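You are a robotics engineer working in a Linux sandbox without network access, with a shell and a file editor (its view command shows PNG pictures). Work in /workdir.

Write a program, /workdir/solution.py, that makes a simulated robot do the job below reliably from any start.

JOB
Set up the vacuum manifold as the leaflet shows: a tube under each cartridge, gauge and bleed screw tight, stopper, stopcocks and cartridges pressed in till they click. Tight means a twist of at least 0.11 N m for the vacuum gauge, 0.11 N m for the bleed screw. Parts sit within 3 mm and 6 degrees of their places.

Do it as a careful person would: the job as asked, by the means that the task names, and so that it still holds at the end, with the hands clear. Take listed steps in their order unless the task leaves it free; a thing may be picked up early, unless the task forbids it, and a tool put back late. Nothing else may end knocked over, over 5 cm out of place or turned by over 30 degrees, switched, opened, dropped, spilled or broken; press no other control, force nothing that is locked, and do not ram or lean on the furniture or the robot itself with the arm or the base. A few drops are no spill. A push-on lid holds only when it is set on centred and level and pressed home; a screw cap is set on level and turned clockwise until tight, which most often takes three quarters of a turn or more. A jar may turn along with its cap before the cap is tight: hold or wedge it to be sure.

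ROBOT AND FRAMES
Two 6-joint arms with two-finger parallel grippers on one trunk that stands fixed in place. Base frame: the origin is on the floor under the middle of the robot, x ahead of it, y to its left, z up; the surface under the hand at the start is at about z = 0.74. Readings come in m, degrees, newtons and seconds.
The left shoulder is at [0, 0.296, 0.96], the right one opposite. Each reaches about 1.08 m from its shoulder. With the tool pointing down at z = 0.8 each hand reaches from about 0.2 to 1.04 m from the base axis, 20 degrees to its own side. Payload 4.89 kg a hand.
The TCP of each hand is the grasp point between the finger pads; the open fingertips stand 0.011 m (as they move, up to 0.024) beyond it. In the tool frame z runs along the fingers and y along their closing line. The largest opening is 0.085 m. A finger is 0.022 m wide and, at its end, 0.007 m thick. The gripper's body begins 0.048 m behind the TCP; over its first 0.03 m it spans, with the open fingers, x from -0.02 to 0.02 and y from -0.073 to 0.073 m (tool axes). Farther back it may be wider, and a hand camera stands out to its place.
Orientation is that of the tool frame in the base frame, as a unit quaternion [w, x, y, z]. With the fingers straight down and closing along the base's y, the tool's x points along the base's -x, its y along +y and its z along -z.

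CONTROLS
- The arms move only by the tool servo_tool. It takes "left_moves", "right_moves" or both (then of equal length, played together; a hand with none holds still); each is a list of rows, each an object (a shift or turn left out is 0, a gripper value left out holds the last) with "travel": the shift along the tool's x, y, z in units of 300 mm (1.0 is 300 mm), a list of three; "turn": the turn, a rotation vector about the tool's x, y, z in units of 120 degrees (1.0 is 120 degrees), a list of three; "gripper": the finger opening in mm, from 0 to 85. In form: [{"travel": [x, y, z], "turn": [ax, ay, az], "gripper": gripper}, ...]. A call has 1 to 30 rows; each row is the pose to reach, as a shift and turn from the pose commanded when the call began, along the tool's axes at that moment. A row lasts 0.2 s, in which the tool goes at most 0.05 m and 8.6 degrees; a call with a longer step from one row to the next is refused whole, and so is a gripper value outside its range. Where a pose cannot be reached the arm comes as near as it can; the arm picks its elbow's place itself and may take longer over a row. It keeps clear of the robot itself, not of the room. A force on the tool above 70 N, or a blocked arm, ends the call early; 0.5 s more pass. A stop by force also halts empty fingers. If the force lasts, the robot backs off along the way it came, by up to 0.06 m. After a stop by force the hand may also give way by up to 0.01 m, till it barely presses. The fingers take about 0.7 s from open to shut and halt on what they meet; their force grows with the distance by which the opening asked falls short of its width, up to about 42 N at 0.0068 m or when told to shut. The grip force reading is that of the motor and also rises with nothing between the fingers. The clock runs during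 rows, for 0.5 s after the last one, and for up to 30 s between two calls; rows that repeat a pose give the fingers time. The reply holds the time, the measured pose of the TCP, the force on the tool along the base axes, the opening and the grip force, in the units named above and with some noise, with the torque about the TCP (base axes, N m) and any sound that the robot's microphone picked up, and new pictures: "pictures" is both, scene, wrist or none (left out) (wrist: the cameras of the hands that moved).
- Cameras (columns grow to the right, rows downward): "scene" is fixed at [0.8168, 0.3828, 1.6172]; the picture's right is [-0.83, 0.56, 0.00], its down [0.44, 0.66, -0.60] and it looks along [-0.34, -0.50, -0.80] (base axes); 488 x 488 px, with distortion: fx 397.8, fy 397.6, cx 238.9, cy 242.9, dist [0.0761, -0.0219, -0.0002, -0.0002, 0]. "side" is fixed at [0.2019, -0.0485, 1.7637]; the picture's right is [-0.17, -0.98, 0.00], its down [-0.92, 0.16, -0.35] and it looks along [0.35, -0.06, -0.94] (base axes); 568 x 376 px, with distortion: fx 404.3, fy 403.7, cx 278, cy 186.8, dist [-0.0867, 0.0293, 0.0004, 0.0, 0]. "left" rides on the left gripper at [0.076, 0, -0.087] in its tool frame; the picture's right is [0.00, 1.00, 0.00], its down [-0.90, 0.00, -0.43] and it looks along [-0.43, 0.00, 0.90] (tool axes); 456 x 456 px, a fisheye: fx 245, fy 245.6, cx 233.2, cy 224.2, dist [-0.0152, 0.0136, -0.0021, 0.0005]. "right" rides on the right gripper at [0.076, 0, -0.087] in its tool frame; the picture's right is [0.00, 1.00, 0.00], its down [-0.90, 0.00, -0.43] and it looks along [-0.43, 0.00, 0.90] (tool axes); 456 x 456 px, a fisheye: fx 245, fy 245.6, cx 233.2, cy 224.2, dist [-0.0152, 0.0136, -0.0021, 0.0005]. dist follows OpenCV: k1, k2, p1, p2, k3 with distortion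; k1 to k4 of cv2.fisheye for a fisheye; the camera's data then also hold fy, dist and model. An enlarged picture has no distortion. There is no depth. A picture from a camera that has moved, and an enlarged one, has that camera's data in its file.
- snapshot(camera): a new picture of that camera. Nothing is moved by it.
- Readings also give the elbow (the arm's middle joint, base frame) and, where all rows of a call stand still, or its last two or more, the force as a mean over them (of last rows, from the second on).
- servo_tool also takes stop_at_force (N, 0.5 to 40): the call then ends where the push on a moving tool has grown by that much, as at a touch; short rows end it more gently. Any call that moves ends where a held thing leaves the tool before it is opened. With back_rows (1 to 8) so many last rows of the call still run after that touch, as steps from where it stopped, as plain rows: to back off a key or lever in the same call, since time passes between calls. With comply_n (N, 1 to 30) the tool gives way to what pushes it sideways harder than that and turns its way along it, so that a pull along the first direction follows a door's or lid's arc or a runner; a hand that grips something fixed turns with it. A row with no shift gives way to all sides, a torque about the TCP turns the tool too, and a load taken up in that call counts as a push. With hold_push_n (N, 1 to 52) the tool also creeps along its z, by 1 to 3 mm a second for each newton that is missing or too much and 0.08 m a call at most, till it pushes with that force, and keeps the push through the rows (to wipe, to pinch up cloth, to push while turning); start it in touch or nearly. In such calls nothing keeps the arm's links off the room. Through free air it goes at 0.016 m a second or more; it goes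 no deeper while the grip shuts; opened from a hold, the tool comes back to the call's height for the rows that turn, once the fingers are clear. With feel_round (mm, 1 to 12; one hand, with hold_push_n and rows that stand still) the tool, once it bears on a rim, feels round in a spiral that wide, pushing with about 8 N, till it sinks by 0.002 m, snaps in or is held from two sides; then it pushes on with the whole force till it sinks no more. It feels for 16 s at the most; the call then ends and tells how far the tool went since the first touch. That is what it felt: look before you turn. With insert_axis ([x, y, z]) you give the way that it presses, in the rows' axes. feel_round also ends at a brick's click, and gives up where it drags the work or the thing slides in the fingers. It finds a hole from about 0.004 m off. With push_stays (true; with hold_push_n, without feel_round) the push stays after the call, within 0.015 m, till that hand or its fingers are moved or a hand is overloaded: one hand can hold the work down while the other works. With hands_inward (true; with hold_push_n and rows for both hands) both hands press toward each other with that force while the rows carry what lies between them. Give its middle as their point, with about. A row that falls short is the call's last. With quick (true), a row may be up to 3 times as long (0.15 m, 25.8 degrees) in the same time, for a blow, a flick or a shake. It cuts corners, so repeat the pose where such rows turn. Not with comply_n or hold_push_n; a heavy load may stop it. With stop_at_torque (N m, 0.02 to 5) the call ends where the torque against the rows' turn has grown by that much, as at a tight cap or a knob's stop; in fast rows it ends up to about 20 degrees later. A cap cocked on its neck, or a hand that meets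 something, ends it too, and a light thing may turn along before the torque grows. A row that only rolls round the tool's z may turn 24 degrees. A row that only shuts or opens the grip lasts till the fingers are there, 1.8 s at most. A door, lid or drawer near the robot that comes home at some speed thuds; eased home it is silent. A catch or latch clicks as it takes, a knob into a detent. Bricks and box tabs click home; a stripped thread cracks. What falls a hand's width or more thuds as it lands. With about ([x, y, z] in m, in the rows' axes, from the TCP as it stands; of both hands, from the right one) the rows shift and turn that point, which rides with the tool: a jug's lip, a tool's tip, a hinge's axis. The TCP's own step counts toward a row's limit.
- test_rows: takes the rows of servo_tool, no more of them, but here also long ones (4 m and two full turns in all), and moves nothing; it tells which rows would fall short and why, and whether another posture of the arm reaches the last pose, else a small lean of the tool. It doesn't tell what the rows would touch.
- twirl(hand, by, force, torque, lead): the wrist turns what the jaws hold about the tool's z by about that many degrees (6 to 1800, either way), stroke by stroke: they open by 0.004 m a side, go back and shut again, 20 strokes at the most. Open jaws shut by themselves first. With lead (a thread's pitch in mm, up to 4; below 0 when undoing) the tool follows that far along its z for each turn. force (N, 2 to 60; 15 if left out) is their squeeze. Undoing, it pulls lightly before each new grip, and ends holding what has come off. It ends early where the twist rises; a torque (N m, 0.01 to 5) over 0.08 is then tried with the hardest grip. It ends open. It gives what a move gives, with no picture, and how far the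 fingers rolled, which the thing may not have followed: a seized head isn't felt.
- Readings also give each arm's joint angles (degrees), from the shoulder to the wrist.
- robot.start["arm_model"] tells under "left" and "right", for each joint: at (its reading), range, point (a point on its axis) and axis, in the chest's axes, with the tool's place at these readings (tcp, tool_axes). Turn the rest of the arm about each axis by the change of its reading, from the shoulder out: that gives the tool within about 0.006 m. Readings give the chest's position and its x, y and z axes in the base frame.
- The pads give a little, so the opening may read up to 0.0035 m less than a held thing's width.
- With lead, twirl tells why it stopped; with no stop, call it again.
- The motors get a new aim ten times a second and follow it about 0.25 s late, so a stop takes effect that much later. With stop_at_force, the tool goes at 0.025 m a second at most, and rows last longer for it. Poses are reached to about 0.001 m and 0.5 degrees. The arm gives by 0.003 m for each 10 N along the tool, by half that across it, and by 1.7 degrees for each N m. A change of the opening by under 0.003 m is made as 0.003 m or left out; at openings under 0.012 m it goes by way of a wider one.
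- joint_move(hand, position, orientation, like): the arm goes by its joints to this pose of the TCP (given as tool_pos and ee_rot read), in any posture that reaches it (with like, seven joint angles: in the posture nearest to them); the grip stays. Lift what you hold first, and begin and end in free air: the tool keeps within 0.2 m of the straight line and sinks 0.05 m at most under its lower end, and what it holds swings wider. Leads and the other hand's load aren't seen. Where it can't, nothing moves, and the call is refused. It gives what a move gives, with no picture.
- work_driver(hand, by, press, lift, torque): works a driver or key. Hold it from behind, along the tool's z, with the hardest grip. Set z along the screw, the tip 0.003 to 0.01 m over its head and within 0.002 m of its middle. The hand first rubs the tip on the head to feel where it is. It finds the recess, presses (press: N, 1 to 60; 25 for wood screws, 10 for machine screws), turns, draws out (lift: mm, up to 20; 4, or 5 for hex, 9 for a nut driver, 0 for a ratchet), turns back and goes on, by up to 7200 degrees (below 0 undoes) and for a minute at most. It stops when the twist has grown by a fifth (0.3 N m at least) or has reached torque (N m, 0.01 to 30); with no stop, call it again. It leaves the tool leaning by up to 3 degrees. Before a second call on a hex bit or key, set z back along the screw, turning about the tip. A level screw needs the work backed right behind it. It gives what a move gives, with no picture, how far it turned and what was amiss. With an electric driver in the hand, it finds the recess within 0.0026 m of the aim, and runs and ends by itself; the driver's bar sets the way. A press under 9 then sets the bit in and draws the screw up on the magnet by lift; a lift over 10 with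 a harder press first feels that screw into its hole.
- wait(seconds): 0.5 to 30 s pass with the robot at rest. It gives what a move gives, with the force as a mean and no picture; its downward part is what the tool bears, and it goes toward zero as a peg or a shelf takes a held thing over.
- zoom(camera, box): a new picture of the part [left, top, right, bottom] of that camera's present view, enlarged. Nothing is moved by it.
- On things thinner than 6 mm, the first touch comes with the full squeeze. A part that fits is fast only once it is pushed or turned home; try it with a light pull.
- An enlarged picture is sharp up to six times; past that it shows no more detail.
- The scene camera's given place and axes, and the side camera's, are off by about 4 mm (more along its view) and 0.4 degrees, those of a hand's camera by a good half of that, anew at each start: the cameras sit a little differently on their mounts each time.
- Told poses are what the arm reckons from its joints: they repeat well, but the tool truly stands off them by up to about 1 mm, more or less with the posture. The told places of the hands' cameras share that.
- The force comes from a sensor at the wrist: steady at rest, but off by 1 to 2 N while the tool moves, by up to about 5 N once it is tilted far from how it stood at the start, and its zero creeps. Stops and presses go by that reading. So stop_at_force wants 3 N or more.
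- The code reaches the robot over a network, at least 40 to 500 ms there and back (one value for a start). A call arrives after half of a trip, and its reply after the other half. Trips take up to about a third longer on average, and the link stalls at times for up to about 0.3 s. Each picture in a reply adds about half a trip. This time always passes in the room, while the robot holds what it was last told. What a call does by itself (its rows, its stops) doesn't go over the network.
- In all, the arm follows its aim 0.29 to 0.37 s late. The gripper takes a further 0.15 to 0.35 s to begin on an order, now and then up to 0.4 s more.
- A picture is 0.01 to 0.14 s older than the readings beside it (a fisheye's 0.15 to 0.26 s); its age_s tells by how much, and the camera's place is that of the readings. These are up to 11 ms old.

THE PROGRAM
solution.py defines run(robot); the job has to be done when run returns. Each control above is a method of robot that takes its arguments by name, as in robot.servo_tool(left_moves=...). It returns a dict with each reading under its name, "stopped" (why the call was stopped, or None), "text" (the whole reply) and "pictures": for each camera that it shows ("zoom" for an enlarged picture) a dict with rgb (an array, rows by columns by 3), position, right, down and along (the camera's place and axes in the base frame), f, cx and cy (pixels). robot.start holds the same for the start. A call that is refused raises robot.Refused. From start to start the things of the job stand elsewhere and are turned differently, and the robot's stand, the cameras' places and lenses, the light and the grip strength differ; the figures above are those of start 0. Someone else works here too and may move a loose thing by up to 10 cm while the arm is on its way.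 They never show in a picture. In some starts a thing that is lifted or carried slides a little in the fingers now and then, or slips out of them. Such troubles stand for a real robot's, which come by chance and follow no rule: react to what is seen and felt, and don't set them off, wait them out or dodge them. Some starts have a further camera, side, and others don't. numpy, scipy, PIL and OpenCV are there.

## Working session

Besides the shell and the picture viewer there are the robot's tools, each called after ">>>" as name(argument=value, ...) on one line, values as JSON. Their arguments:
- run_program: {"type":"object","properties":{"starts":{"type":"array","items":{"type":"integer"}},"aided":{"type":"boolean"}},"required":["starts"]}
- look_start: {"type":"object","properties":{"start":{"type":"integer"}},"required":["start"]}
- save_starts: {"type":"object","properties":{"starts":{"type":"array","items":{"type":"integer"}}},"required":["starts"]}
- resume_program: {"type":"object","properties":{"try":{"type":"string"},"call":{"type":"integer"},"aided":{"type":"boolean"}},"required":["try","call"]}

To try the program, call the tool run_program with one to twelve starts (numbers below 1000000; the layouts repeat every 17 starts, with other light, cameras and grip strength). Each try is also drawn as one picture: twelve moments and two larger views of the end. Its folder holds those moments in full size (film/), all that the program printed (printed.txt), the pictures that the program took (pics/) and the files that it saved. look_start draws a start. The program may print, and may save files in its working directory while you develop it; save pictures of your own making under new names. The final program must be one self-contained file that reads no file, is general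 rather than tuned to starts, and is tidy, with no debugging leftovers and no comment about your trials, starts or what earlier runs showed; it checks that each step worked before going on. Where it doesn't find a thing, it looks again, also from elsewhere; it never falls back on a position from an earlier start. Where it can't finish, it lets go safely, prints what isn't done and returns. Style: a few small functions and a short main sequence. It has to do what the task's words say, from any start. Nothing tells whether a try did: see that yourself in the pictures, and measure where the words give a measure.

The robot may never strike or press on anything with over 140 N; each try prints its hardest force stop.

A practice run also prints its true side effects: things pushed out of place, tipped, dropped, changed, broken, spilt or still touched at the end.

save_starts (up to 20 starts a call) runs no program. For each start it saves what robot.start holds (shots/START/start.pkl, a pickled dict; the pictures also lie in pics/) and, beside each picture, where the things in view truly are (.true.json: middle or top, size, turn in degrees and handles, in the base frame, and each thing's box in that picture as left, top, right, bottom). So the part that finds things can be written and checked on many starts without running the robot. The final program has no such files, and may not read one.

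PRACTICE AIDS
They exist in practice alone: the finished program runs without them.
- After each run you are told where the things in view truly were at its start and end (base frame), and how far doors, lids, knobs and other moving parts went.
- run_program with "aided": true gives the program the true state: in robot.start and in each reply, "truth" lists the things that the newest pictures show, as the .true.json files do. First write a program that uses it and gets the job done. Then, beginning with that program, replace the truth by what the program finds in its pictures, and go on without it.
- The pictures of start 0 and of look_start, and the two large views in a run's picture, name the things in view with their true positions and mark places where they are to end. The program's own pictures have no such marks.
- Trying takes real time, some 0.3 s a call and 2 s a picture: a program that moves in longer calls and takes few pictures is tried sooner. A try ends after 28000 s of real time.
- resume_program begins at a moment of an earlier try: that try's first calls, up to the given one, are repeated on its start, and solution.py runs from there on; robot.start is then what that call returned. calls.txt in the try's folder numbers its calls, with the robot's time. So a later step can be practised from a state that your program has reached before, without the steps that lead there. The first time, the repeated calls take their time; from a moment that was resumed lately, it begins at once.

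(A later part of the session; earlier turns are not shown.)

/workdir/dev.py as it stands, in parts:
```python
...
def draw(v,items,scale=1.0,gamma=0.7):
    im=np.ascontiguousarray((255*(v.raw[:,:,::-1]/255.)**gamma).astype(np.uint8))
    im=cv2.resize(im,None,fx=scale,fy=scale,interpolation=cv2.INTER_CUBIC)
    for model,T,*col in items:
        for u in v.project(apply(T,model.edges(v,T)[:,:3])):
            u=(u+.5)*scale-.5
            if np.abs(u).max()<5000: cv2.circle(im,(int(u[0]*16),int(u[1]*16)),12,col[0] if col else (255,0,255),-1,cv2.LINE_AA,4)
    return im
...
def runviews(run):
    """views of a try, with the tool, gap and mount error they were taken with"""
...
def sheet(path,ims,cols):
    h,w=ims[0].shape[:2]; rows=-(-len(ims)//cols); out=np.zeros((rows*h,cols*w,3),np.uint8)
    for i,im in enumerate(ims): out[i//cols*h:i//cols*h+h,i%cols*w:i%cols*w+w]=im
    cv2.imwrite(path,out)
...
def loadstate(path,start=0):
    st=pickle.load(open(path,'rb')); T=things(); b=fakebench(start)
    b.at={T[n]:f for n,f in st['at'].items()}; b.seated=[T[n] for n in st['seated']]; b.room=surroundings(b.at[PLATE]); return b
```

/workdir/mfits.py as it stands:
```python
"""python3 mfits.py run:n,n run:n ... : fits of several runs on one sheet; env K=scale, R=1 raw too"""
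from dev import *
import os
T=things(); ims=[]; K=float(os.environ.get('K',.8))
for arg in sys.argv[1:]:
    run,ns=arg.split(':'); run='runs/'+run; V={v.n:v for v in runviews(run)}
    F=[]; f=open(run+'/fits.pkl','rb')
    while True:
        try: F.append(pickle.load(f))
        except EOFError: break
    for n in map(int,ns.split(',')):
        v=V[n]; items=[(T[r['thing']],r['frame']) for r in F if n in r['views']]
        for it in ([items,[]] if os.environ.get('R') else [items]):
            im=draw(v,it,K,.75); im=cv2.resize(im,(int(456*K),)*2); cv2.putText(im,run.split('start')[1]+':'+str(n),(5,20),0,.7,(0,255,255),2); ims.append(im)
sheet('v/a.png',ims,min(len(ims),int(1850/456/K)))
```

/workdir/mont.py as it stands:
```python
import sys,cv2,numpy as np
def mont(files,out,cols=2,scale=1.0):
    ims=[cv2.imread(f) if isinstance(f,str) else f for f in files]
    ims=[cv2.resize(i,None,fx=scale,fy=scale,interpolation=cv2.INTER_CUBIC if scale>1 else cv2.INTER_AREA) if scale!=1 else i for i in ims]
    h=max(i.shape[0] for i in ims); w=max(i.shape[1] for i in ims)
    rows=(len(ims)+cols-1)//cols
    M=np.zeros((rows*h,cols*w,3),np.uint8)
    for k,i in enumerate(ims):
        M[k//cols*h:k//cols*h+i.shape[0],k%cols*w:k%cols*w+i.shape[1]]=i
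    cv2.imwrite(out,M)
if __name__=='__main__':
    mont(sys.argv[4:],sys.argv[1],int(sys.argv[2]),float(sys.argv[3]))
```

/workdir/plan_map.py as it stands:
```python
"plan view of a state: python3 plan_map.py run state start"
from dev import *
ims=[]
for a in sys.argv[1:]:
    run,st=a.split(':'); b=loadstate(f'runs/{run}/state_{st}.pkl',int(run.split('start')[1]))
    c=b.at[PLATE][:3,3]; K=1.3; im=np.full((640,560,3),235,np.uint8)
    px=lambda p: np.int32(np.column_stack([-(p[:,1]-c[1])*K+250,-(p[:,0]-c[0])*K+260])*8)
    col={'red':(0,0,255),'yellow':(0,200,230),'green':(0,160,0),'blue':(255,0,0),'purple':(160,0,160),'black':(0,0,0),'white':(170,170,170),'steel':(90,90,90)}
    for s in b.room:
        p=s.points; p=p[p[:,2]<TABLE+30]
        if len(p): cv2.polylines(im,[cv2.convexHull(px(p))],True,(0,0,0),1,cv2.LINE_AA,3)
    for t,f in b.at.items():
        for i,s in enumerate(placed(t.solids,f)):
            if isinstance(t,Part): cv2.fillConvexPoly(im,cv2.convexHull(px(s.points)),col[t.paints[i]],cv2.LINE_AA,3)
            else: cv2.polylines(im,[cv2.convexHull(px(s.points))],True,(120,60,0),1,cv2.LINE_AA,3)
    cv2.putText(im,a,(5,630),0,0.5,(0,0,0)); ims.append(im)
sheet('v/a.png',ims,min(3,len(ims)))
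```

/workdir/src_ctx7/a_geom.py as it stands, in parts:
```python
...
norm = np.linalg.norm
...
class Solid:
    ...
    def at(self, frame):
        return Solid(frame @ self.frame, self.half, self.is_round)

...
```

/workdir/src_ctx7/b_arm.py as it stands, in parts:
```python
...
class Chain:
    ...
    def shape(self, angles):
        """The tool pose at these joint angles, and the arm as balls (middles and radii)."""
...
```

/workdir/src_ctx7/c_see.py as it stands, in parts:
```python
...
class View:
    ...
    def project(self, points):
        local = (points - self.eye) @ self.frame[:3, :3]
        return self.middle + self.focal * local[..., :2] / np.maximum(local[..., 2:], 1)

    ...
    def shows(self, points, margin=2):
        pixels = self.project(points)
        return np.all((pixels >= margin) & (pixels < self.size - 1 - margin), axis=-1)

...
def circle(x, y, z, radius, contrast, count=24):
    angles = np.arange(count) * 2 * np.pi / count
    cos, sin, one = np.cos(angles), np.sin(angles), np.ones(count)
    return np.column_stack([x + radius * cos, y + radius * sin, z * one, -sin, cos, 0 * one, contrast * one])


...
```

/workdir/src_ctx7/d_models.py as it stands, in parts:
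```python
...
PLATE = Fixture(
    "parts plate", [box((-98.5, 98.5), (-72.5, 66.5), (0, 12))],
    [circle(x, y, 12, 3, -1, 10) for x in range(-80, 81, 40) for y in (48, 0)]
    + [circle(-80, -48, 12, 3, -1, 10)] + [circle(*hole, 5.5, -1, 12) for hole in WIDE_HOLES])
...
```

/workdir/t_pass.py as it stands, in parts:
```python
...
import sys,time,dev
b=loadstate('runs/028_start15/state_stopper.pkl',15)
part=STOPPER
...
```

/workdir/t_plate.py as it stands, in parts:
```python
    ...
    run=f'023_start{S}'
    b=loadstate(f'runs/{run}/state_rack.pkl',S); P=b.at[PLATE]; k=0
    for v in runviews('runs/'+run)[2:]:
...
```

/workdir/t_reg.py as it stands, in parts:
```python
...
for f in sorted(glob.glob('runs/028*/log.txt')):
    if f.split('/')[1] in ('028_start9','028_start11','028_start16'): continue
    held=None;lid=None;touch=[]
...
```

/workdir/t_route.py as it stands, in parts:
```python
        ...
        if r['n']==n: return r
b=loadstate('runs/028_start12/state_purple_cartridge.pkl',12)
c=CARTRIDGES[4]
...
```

View /workdir/v/a.png

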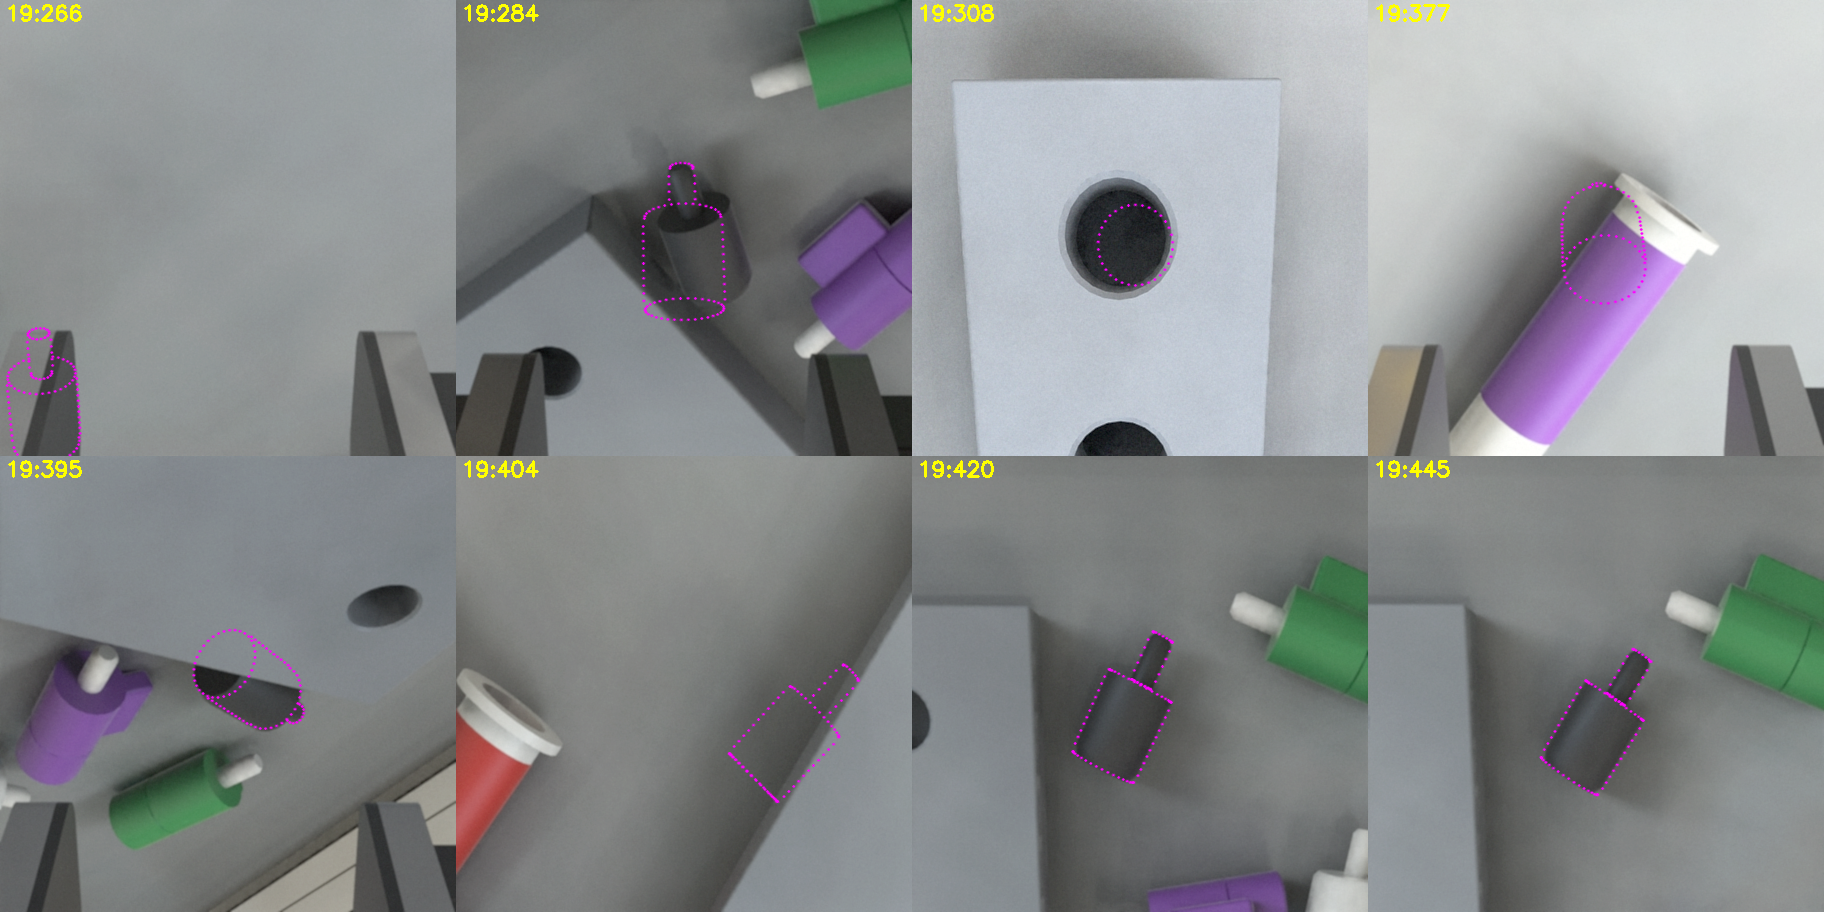

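```bash
cd /workdir && Z=1 ./lg 028_start20 "===== blue stopcock" 700 130 | grep -B2 -E "^## (measure|drag|plan) (blue stopcock|green cartridge)|=====|TROUBLE" | grep -E "zoom|^## (measure|drag|plan) (blue stop|green cart)|TROUBLE|=====" | uniq | awk '/zoom/{z=$1;next}{print z" "$0}' | cut -c1-140 | grep -v "no grasp" | head -50
```

```text
 ## ===== blue stopcock call 399 t 1154.60
404 ## measure blue stopcock 0.70 0.71 0.70 0.71 (861.5 -265.0 746.2 -29.3 90.0) was (863.6 -264.6 746.4 -27.0 90.0)
404 ## drag blue stopcock right (850.8 -284.2 774.6 60.0 180.0) [ 6.17 24.23 0. ]
413 ## measure blue stopcock 0.31 0.29 0.65 0.65 (867.2 -262.8 745.9 -29.5 90.0) was (867.7 -239.8 746.2 -29.3 90.0)
413 ## drag blue stopcock right (856.4 -282.0 774.3 60.0 180.0) [ -1.02 110. 0. ]
413 ## plan blue stopcock right shift w 13 room 2.80 (846.4 -189.7 767.2 60.5 180.0)
422 ## measure blue stopcock 0.21 0.20 (867.6 -154.8 747.0 -32.9 90.0) was (866.5 -154.0 745.9 -29.5 90.0)
422 ## TROUBLE the blue stopcock is not where it was
428 ## measure blue stopcock 0.73 0.73 0.73 0.74 (868.3 -261.1 745.5 -29.9 90.0) was (867.7 -260.2 746.6 -29.3 90.0)
428 ## drag blue stopcock right (857.3 -280.1 773.9 45.0 180.0) [ -0.12 110. 0. ]
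428 ## plan blue stopcock right shift w 35 room 3.54 (859.6 -166.0 763.5 150.1 180.0)
437 ## measure blue stopcock 0.23 0.22 (868.5 -150.2 747.0 -28.5 90.0) was (868.4 -150.8 745.5 -29.9 90.0)
437 ## TROUBLE the blue stopcock is not where it was
443 ## measure blue stopcock 0.70 0.71 0.70 0.71 (869.1 -260.6 746.1 -32.5 90.0) was (867.5 -261.2 746.5 -31.3 90.0)
443 ## drag blue stopcock right (857.3 -279.1 774.5 45.0 180.0) [-23.75 107.41 0. ]
443 ## plan blue stopcock right pass w 4.30 room 2.57 (847.6 -150.6 764.7 57.5 180.0)
452 ## measure blue stopcock 0.29 0.23 (852.1 -144.5 767.0 -32.7 97.8) was (845.7 -153.6 746.1 -32.5 90.0)
452 ## TROUBLE the blue stopcock is not where it was
458 ## measure blue stopcock 0.74 0.73 0.74 0.73 (872.0 -259.8 747.0 -35.4 89.9) was (871.8 -258.8 746.6 -35.0 89.9)
462 ## measure blue stopcock 0.72 0.73 0.72 0.73 (872.1 -260.0 746.3 -35.4 90.0) was (872.0 -259.8 747.0 -35.4 89.9)
466 ## measure blue stopcock 0.71 0.71 0.71 0.71 (872.2 -259.8 745.4 -35.2 90.0) was (872.1 -260.0 746.3 -35.4 90.0)
470 ## measure blue stopcock 0.73 0.72 0.73 0.72 (872.4 -259.9 745.6 -35.3 90.0) was (872.2 -259.8 745.4 -35.2 90.0)
474 ## measure blue stopcock 0.64 0.64 0.65 0.64 (872.0 -260.1 745.3 -35.3 90.0) was (872.4 -259.9 745.6 -35.3 90.0)
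478 ## measure blue stopcock 0.70 0.71 0.71 0.71 (872.5 -259.9 744.7 -35.3 90.0) was (872.0 -260.1 745.3 -35.3 90.0)
482 ## measure blue stopcock 0.66 0.66 0.66 0.66 (872.1 -260.1 745.4 -35.3 90.0) was (872.5 -259.9 744.7 -35.3 90.0)
486 ## measure blue stopcock 0.74 0.73 0.74 0.73 (872.1 -259.8 746.1 -35.4 90.0) was (872.1 -260.1 745.4 -35.3 90.0)
490 ## measure blue stopcock 0.74 0.75 0.74 0.74 (871.8 -259.8 746.7 -35.3 90.0) was (872.1 -259.8 746.1 -35.4 90.0)
494 ## measure blue stopcock 0.73 0.73 0.73 0.73 (872.3 -259.7 745.6 -35.4 89.9) was (871.8 -259.8 746.7 -35.3 90.0)
498 ## measure blue stopcock 0.69 0.69 0.69 0.69 (872.2 -259.8 744.8 -35.3 89.9) was (872.3 -259.7 745.6 -35.4 89.9)
502 ## measure blue stopcock 0.68 0.67 0.68 0.67 (872.4 -260.0 744.8 -35.2 90.0) was (872.2 -259.8 744.8 -35.3 89.9)
506 ## measure blue stopcock 0.73 0.73 0.73 0.72 (872.1 -259.8 745.5 -35.3 90.0) was (872.4 -260.0 744.8 -35.2 90.0)
510 ## measure blue stopcock 0.72 0.73 0.72 0.73 (872.2 -259.8 745.3 -35.3 90.0) was (872.1 -259.8 745.5 -35.3 90.0)
514 ## measure blue stopcock 0.68 0.70 0.68 0.70 (872.4 -259.9 744.9 -35.3 90.0) was (872.2 -259.8 745.3 -35.3 90.0)
518 ## measure blue stopcock 0.72 0.72 0.72 0.72 (872.1 -259.7 745.5 -35.4 90.0) was (872.4 -259.9 744.9 -35.3 90.0)
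522 ## measure blue stopcock 0.73 0.72 0.73 0.72 (872.2 -259.9 746.4 -35.5 90.0) was (872.1 -259.7 745.5 -35.4 90.0)
526 ## measure blue stopcock 0.71 0.71 0.71 0.71 (872.0 -260.0 745.9 -35.3 89.9) was (872.2 -259.9 746.4 -35.5 90.0)
530 ## measure blue stopcock 0.63 0.63 0.64 0.63 (872.2 -259.8 749.0 -35.6 89.9) was (872.0 -260.0 745.9 -35.3 89.9)
534 ## measure blue stopcock 0.69 0.68 0.69 0.68 (871.8 -259.8 746.5 -35.3 90.0) was (872.2 -259.8 749.0 -35.6 89.9)
538 ## measure blue stopcock 0.72 0.72 0.72 0.72 (872.0 -259.8 746.4 -35.4 89.9) was (871.8 -259.8 746.5 -35.3 90.0)
542 ## measure blue stopcock 0.72 0.72 0.72 0.72 (872.0 -259.8 746.4 -35.5 89.9) was (872.0 -259.8 746.4 -35.4 89.9)
546 ## measure blue stopcock 0.66 0.66 0.66 0.66 (872.1 -260.0 745.8 -35.3 89.9) was (872.0 -259.8 746.4 -35.5 89.9)
550 ## measure blue stopcock 0.73 0.72 0.73 0.73 (871.9 -259.9 746.7 -35.4 89.9) was (872.1 -260.0 745.8 -35.3 89.9)
554 ## measure blue stopcock 0.69 0.69 0.69 0.69 (872.1 -260.0 745.1 -35.2 90.0) was (871.9 -259.9 746.7 -35.4 89.9)
558 ## measure blue stopcock 0.70 0.72 0.69 0.72 (872.4 -259.8 744.8 -35.2 90.0) was (872.1 -260.0 745.1 -35.2 90.0)
562 ## measure blue stopcock 0.71 0.71 0.71 0.71 (872.1 -259.8 745.6 -35.3 90.0) was (872.4 -259.8 744.8 -35.2 90.0)
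566 ## measure blue stopcock 0.73 0.73 0.73 0.73 (872.2 -259.7 745.9 -35.5 90.0) was (872.1 -259.8 745.6 -35.3 90.0)
570 ## measure blue stopcock 0.69 0.69 0.69 0.69 (872.0 -260.0 745.5 -35.3 90.0) was (872.2 -259.7 745.9 -35.5 90.0)
574 ## measure blue stopcock 0.72 0.72 0.71 0.72 (872.2 -259.9 744.9 -35.3 89.9) was (872.0 -260.0 745.5 -35.3 90.0)
578 ## measure blue stopcock 0.69 0.69 0.69 0.69 (872.1 -260.0 745.1 -35.2 90.0) was (872.2 -259.9 744.9 -35.3 89.9)
582 ## measure blue stopcock 0.72 0.73 0.73 0.73 (872.0 -260.0 746.4 -35.4 90.0) was (872.1 -260.0 745.1 -35.2 90.0)
```

```bash
cd /workdir && ./cx 028_start20 "drag blue stopcock" 0 5 3 | sed -E 's/insert_axis=\[[^]]*\]//' | cut -c1-130; N=1 ./lg 028_start20 "===== green cartridge" 60 130 | grep -E "drag|TROUBLE|plan|measure" | head -24; K=1 python3 mfits.py 028_start20:404,413,458; cp v/a.png v/b.png; python3 plan_map.py 028_start20:state_blue_stopcock 023_start7:state_green_cartridge 028_start19:state_stopper; python3 -c "
import cv2,numpy as np
a=cv2.imread('v/a.png');b=cv2.imread('v/b.png');a=cv2.resize(a,(b.shape[1],int(a.shape[0]*b.shape[1]/a.shape[1])));cv2.imwrite('v/a.png',np.vstack([b,a]))"
```

```text
## drag blue stopcock right (850.8 -284.2 774.6 60.0 180.0) [ 6.17 24.23 0. ]
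405 1173.8s r n4 -> (851.3 -283.9 820.0 60.1 179.8) gap 0.0 F[-1. -0.3 0.4] 
406 1175.6s r n4 -> (850.8 -283.9 786.9 60.1 179.8) gap 0.0 F[-1.1 0. 0.5] 
407 1178.7s r n16 saf=4 -> (851.0 -283.9 776.7 60.1 179.8) gap 0.0 F[-1.1 -0.1 1.4] STOP 11 force |
408 1181.2s r n7 hold_push_n=5  -> (856.9 -259.0 777.7 60.1 179.9) gap 0.0 F[-1.6 -0.5 5.3]
409 1183.8s r n8 -> (857.3 -259.6 835.6 60.0 179.8) gap 0.0 F[-1. -0.1 0.1] 
--
## drag blue stopcock right (856.4 -282.0 774.3 60.0 180.0) [ -1.02 110. 0. ]
414 1195.1s r n4 -> (856.1 -282.2 818.6 59.8 179.7) gap 0.0 F[-1.1 -0.4 0.4] 
415 1196.9s r n4 -> (856.9 -282.6 785.1 59.9 180.0) gap 0.0 F[-1.5 0. 0.5] 
416 1199.7s r n16 saf=4 -> (856.7 -282.3 776.7 60.0 180.0) gap 0.0 F[-1.3 -0.1 1.8] STOP 10 force |
417 1205.6s r n24 hold_push_n=5  -> (855.7 -173.2 764.0 59.9 179.9) gap 0.0 F[-0.7 -2.6 4.1] 
418 1208.2s r n8 -> (855.8 -172.4 822.7 59.9 180.0) gap 0.0 F[-1. -0.5 0. ] 
--
## drag blue stopcock right (857.3 -280.1 773.9 45.0 180.0) [ -0.12 110. 0. ]
429 1231.0s r n5 -> (857.3 -280.0 818.3 45.2 179.8) gap 0.0 F[-1.5 0.3 0.5] 
430 1232.9s r n4 -> (857.0 -279.9 785.1 45.3 179.8) gap 0.0 F[-0.7 -0.2 0.7] 
431 1235.6s r n16 saf=4 -> (857.4 -279.9 776.8 45.3 179.8) gap 0.0 F[-0.9 -0.1 2.1] STOP 10 force |
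432 1241.5s r n24 hold_push_n=5  -> (857.4 -169.9 764.0 44.8 179.9) gap 0.0 F[-2.5 -2.5 4.
433 1244.1s r n8 -> (857.8 -169.9 822.1 44.8 179.8) gap 0.0 F[-0.8 0. -0.2] 
--
## measure green cartridge 0.62 0.58 0.61 0.61 (846.2 -314.7 747.0 -70.5 87.5) was (846.6 -316.6 747.4 -70.4 87.9)
## drag green cartridge right (862.7 -361.8 784.9 -75.0 160.0) [ -20.1 -108.15 0. ]
## plan green cartridge right pass w 15.50 room 17.15 (831.9 -440.1 767.0 -70.5 162.5)
## measure green cartridge 0.20 0.20 0.25 0.26 (876.5 -486.2 817.2 179.9 179.8) was (825.7 -422.8 747.0 -70.5 87.5)
## TROUBLE the green cartridge is not where it was
## measure green cartridge 0.60 0.56 0.60 0.56 (836.8 -323.2 746.9 -61.8 86.2) was (838.2 -322.8 747.0 -63.1 87.5)
## plan green cartridge right shift w 15.50 room 1.57 (854.0 -364.9 771.5 -68.9 144.3)
## measure green cartridge 0.56 0.56 0.56 0.57 (836.6 -323.3 747.3 -61.3 87.5) was (836.8 -323.2 746.9 -61.8 86.2)
## drag green cartridge right (860.6 -367.0 785.3 -60.0 160.0) [ -1.81 -79.98 0. ]
## plan green cartridge right pass w 15.50 room 7.00 (843.9 -418.8 767.4 -61.3 162.5)
## measure green cartridge 0.20 0.21 0.24 0.25 (834.2 -412.3 736.2 -0.0 0.1) was (835.0 -402.6 747.3 -61.3 87.5)
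## TROUBLE the green cartridge is not where it was
## measure green cartridge 0.59 0.60 0.59 0.59 (837.5 -328.8 747.6 -61.2 87.1) was (838.3 -328.3 745.4 -61.6 87.1)
## measure green cartridge 0.57 0.55 0.57 0.54 (837.4 -328.7 746.9 -61.3 87.1) was (837.5 -328.8 747.6 -61.2 87.1)
## measure green cartridge 0.59 0.59 0.58 0.59 (837.4 -328.8 747.6 -61.1 87.1) was (837.4 -328.7 746.9 -61.3 87.1)
## measure green cartridge 0.58 0.58 0.59 0.58 (837.5 -328.7 747.3 -61.2 87.5) was (837.4 -328.8 747.6 -61.1 87.1)
## measure green cartridge 0.59 0.59 0.59 0.59 (837.3 -328.9 747.6 -61.2 87.5) was (837.5 -328.7 747.3 -61.2 87.5)
## measure green cartridge 0.59 0.59 0.59 0.59 (837.5 -328.8 747.7 -61.3 87.5) was (837.3 -328.9 747.6 -61.2 87.5)
## measure green cartridge 0.59 0.59 0.59 0.59 (837.4 -328.8 747.7 -61.4 87.5) was (837.5 -328.8 747.7 -61.3 87.5)
## TROUBLE no grasp reaches the green cartridge
## measure green cartridge 0.60 0.58 0.60 0.58 (837.4 -328.6 747.9 -61.4 87.5) was (837.4 -328.8 747.7 -61.4 87.5)
## plan green cartridge right shift w 15.50 room 1.21 (853.2 -357.8 772.6 -61.5 162.5)
## measure green cartridge 0.59 0.58 0.61 0.60 (837.3 -329.1 747.3 -61.1 87.2) was (837.4 -328.6 747.9 -61.4 87.5)
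## measure green cartridge 0.58 0.58 0.58 0.58 (837.3 -329.1 747.6 -61.2 87.5) was (837.3 -329.1 747.3 -61.1 87.2)Traceback (most recent call last):
  File "/workdir/plan_map.py", line 5, in <module>
    run,st=a.split(':'); b=loadstate(f'runs/{run}/state_{st}.pkl',int(run.split('start')[1]))
                           ~~~~~~~~~^^^^^^^^^^^^^^^^^^^^^^^^^^^^^^^^^^^^^^^^^^^^^^^^^^^^^^^^^
  File "/workdir/dev.py", line 56, in loadstate
    st=pickle.load(open(path,'rb')); T=things(); b=fakebench(start)
                   ~~~~^^^^^^^^^^^
FileNotFoundError: [Errno 2] No such file or directory: 'runs/028_start20/state_state_blue_stopcock.pkl'
```

View /workdir/v/a.png

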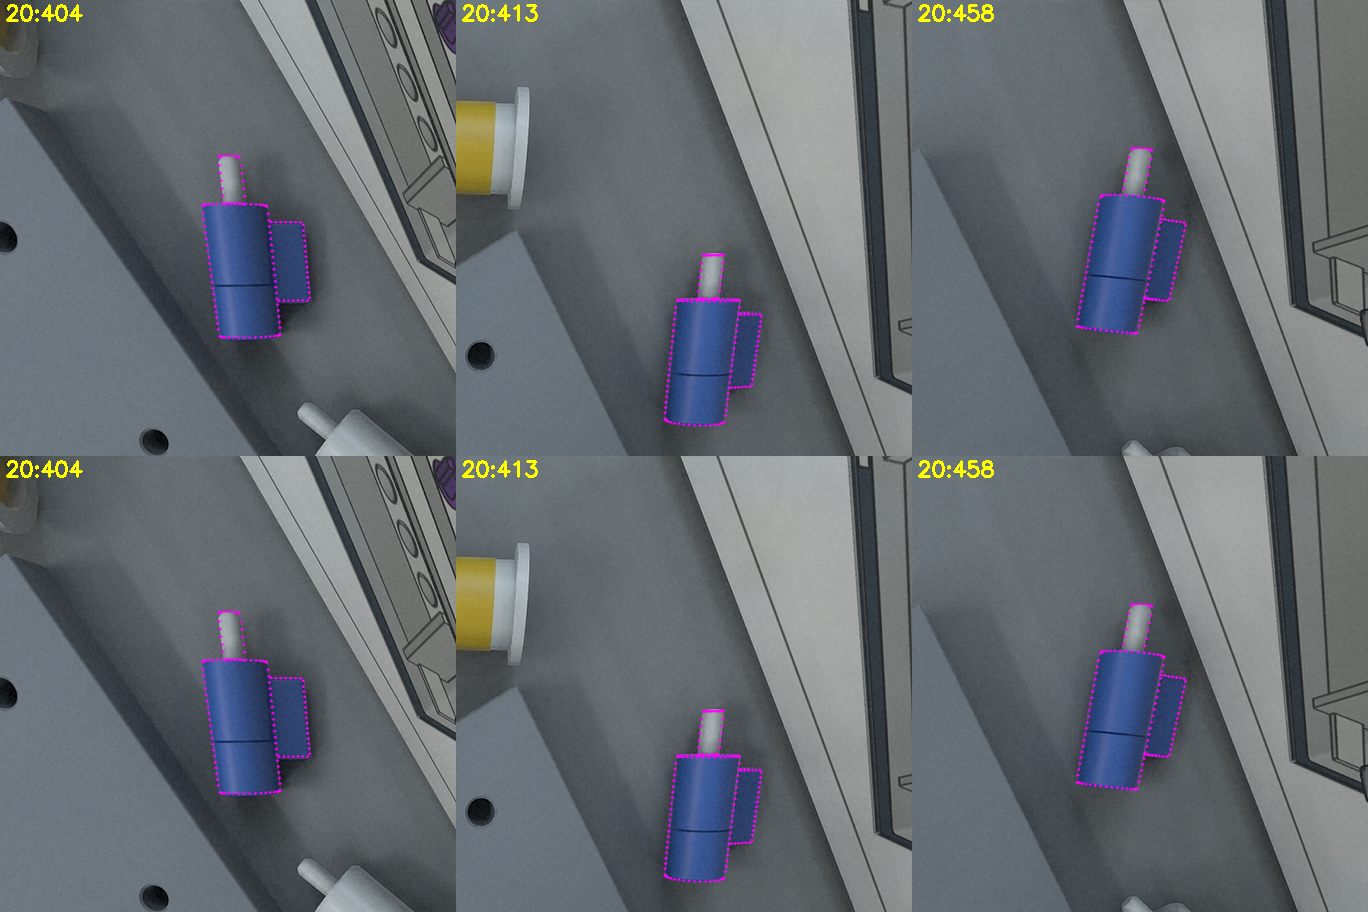

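```bash
cd /workdir && cat plan_map.py; python3 plan_map.py 028_start20:blue_stopcock 023_start7:green_cartridge 028_start19:stopper
```

```text
"plan view of a state: python3 plan_map.py run state start"
from dev import *
ims=[]
for a in sys.argv[1:]:
    run,st=a.split(':'); b=loadstate(f'runs/{run}/state_{st}.pkl',int(run.split('start')[1]))
    c=b.at[PLATE][:3,3]; K=1.3; im=np.full((640,560,3),235,np.uint8)
    px=lambda p: np.int32(np.column_stack([-(p[:,1]-c[1])*K+250,-(p[:,0]-c[0])*K+260])*8)
    col={'red':(0,0,255),'yellow':(0,200,230),'green':(0,160,0),'blue':(255,0,0),'purple':(160,0,160),'black':(0,0,0),'white':(170,170,170),'steel':(90,90,90)}
    for s in b.room:
        p=s.points; p=p[p[:,2]<TABLE+30]
        if len(p): cv2.polylines(im,[cv2.convexHull(px(p))],True,(0,0,0),1,cv2.LINE_AA,3)
    for t,f in b.at.items():
        for i,s in enumerate(placed(t.solids,f)):
            if isinstance(t,Part): cv2.fillConvexPoly(im,cv2.convexHull(px(s.points)),col[t.paints[i]],cv2.LINE_AA,3)
            else: cv2.polylines(im,[cv2.convexHull(px(s.points))],True,(120,60,0),1,cv2.LINE_AA,3)
    cv2.putText(im,a,(5,630),0,0.5,(0,0,0)); ims.append(im)
sheet('v/a.png',ims,min(3,len(ims)))
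```

View /workdir/v/a.png

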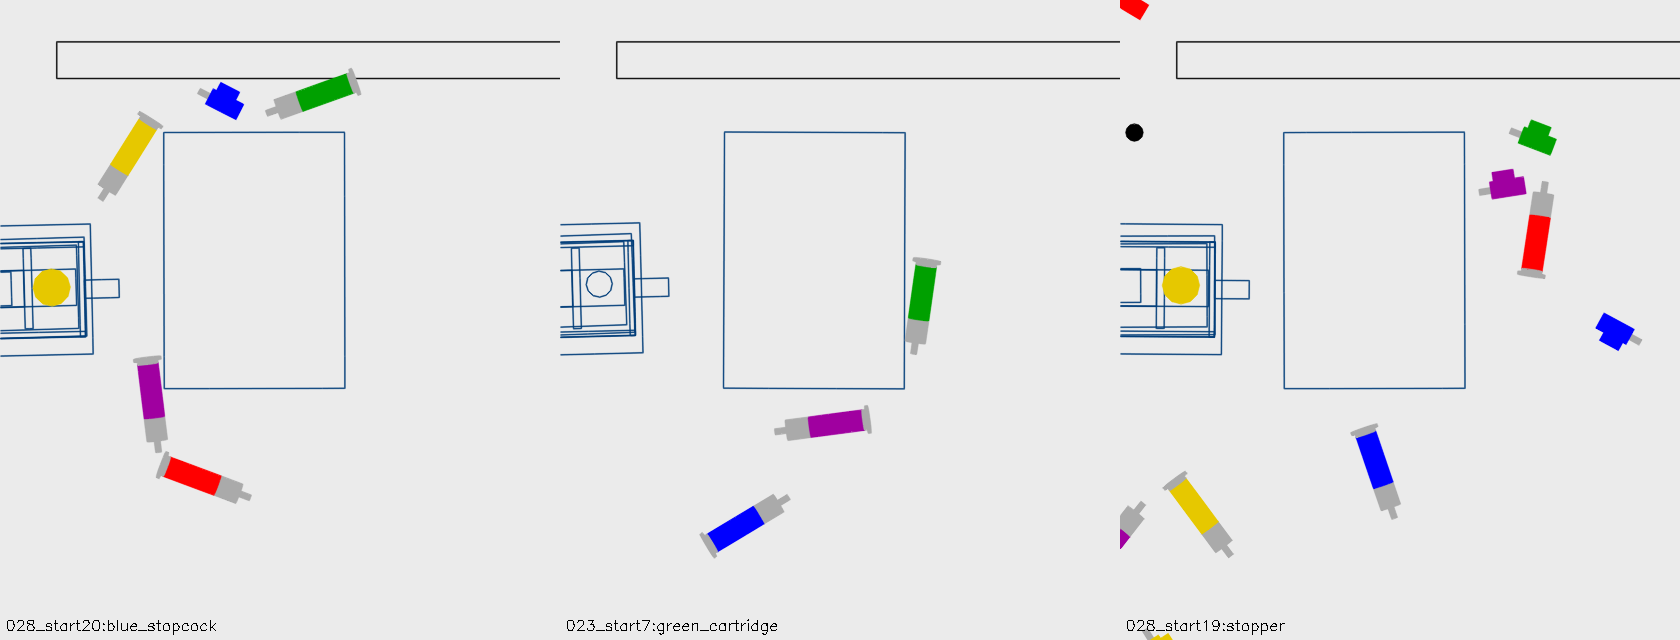

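```bash
cd /workdir && cat > t_leaf.py <<'EOF'
from dev import *
ims=[]
for run,S in (('028_start20',20),('028_start19',19),('028_start15',15),('028_start21',21),('028_start16',16),('028_start12',12),('028_start14',14),('028_start18',18)):
    b=loadstate(f'runs/{run}/state_rack.pkl',S); c=b.at[PLATE][:3,3]
    V=runviews('runs/'+run)
    line=lambda x,z=0: c+np.array([(x,y,z) for y in np.arange(-270,150,3.)])
    best=max((v for v in V if v.shows(line(145)).sum()>12),key=lambda v:v.focal/np.linalg.norm(line(145)[v.shows(line(145))].mean(0)-v.eye)*min(v.shows(line(145)).sum(),25))
    im=draw(best,[],1,.75)
    for x,col in ((140,(0,0,255)),(150,(0,255,0))):
        for u in best.project(line(x)): 
            if np.abs(u).max()<2000: cv2.circle(im,(int(u[0]),int(u[1])),1,col,-1)
    im=cv2.resize(im,(456,456)); cv2.putText(im,f'{S}:{best.n}',(5,20),0,.7,(0,255,255),2); ims.append(im)
sheet('v/a.png',ims,4)
EOF
python3 t_leaf.py
```

```text
(no output)
```

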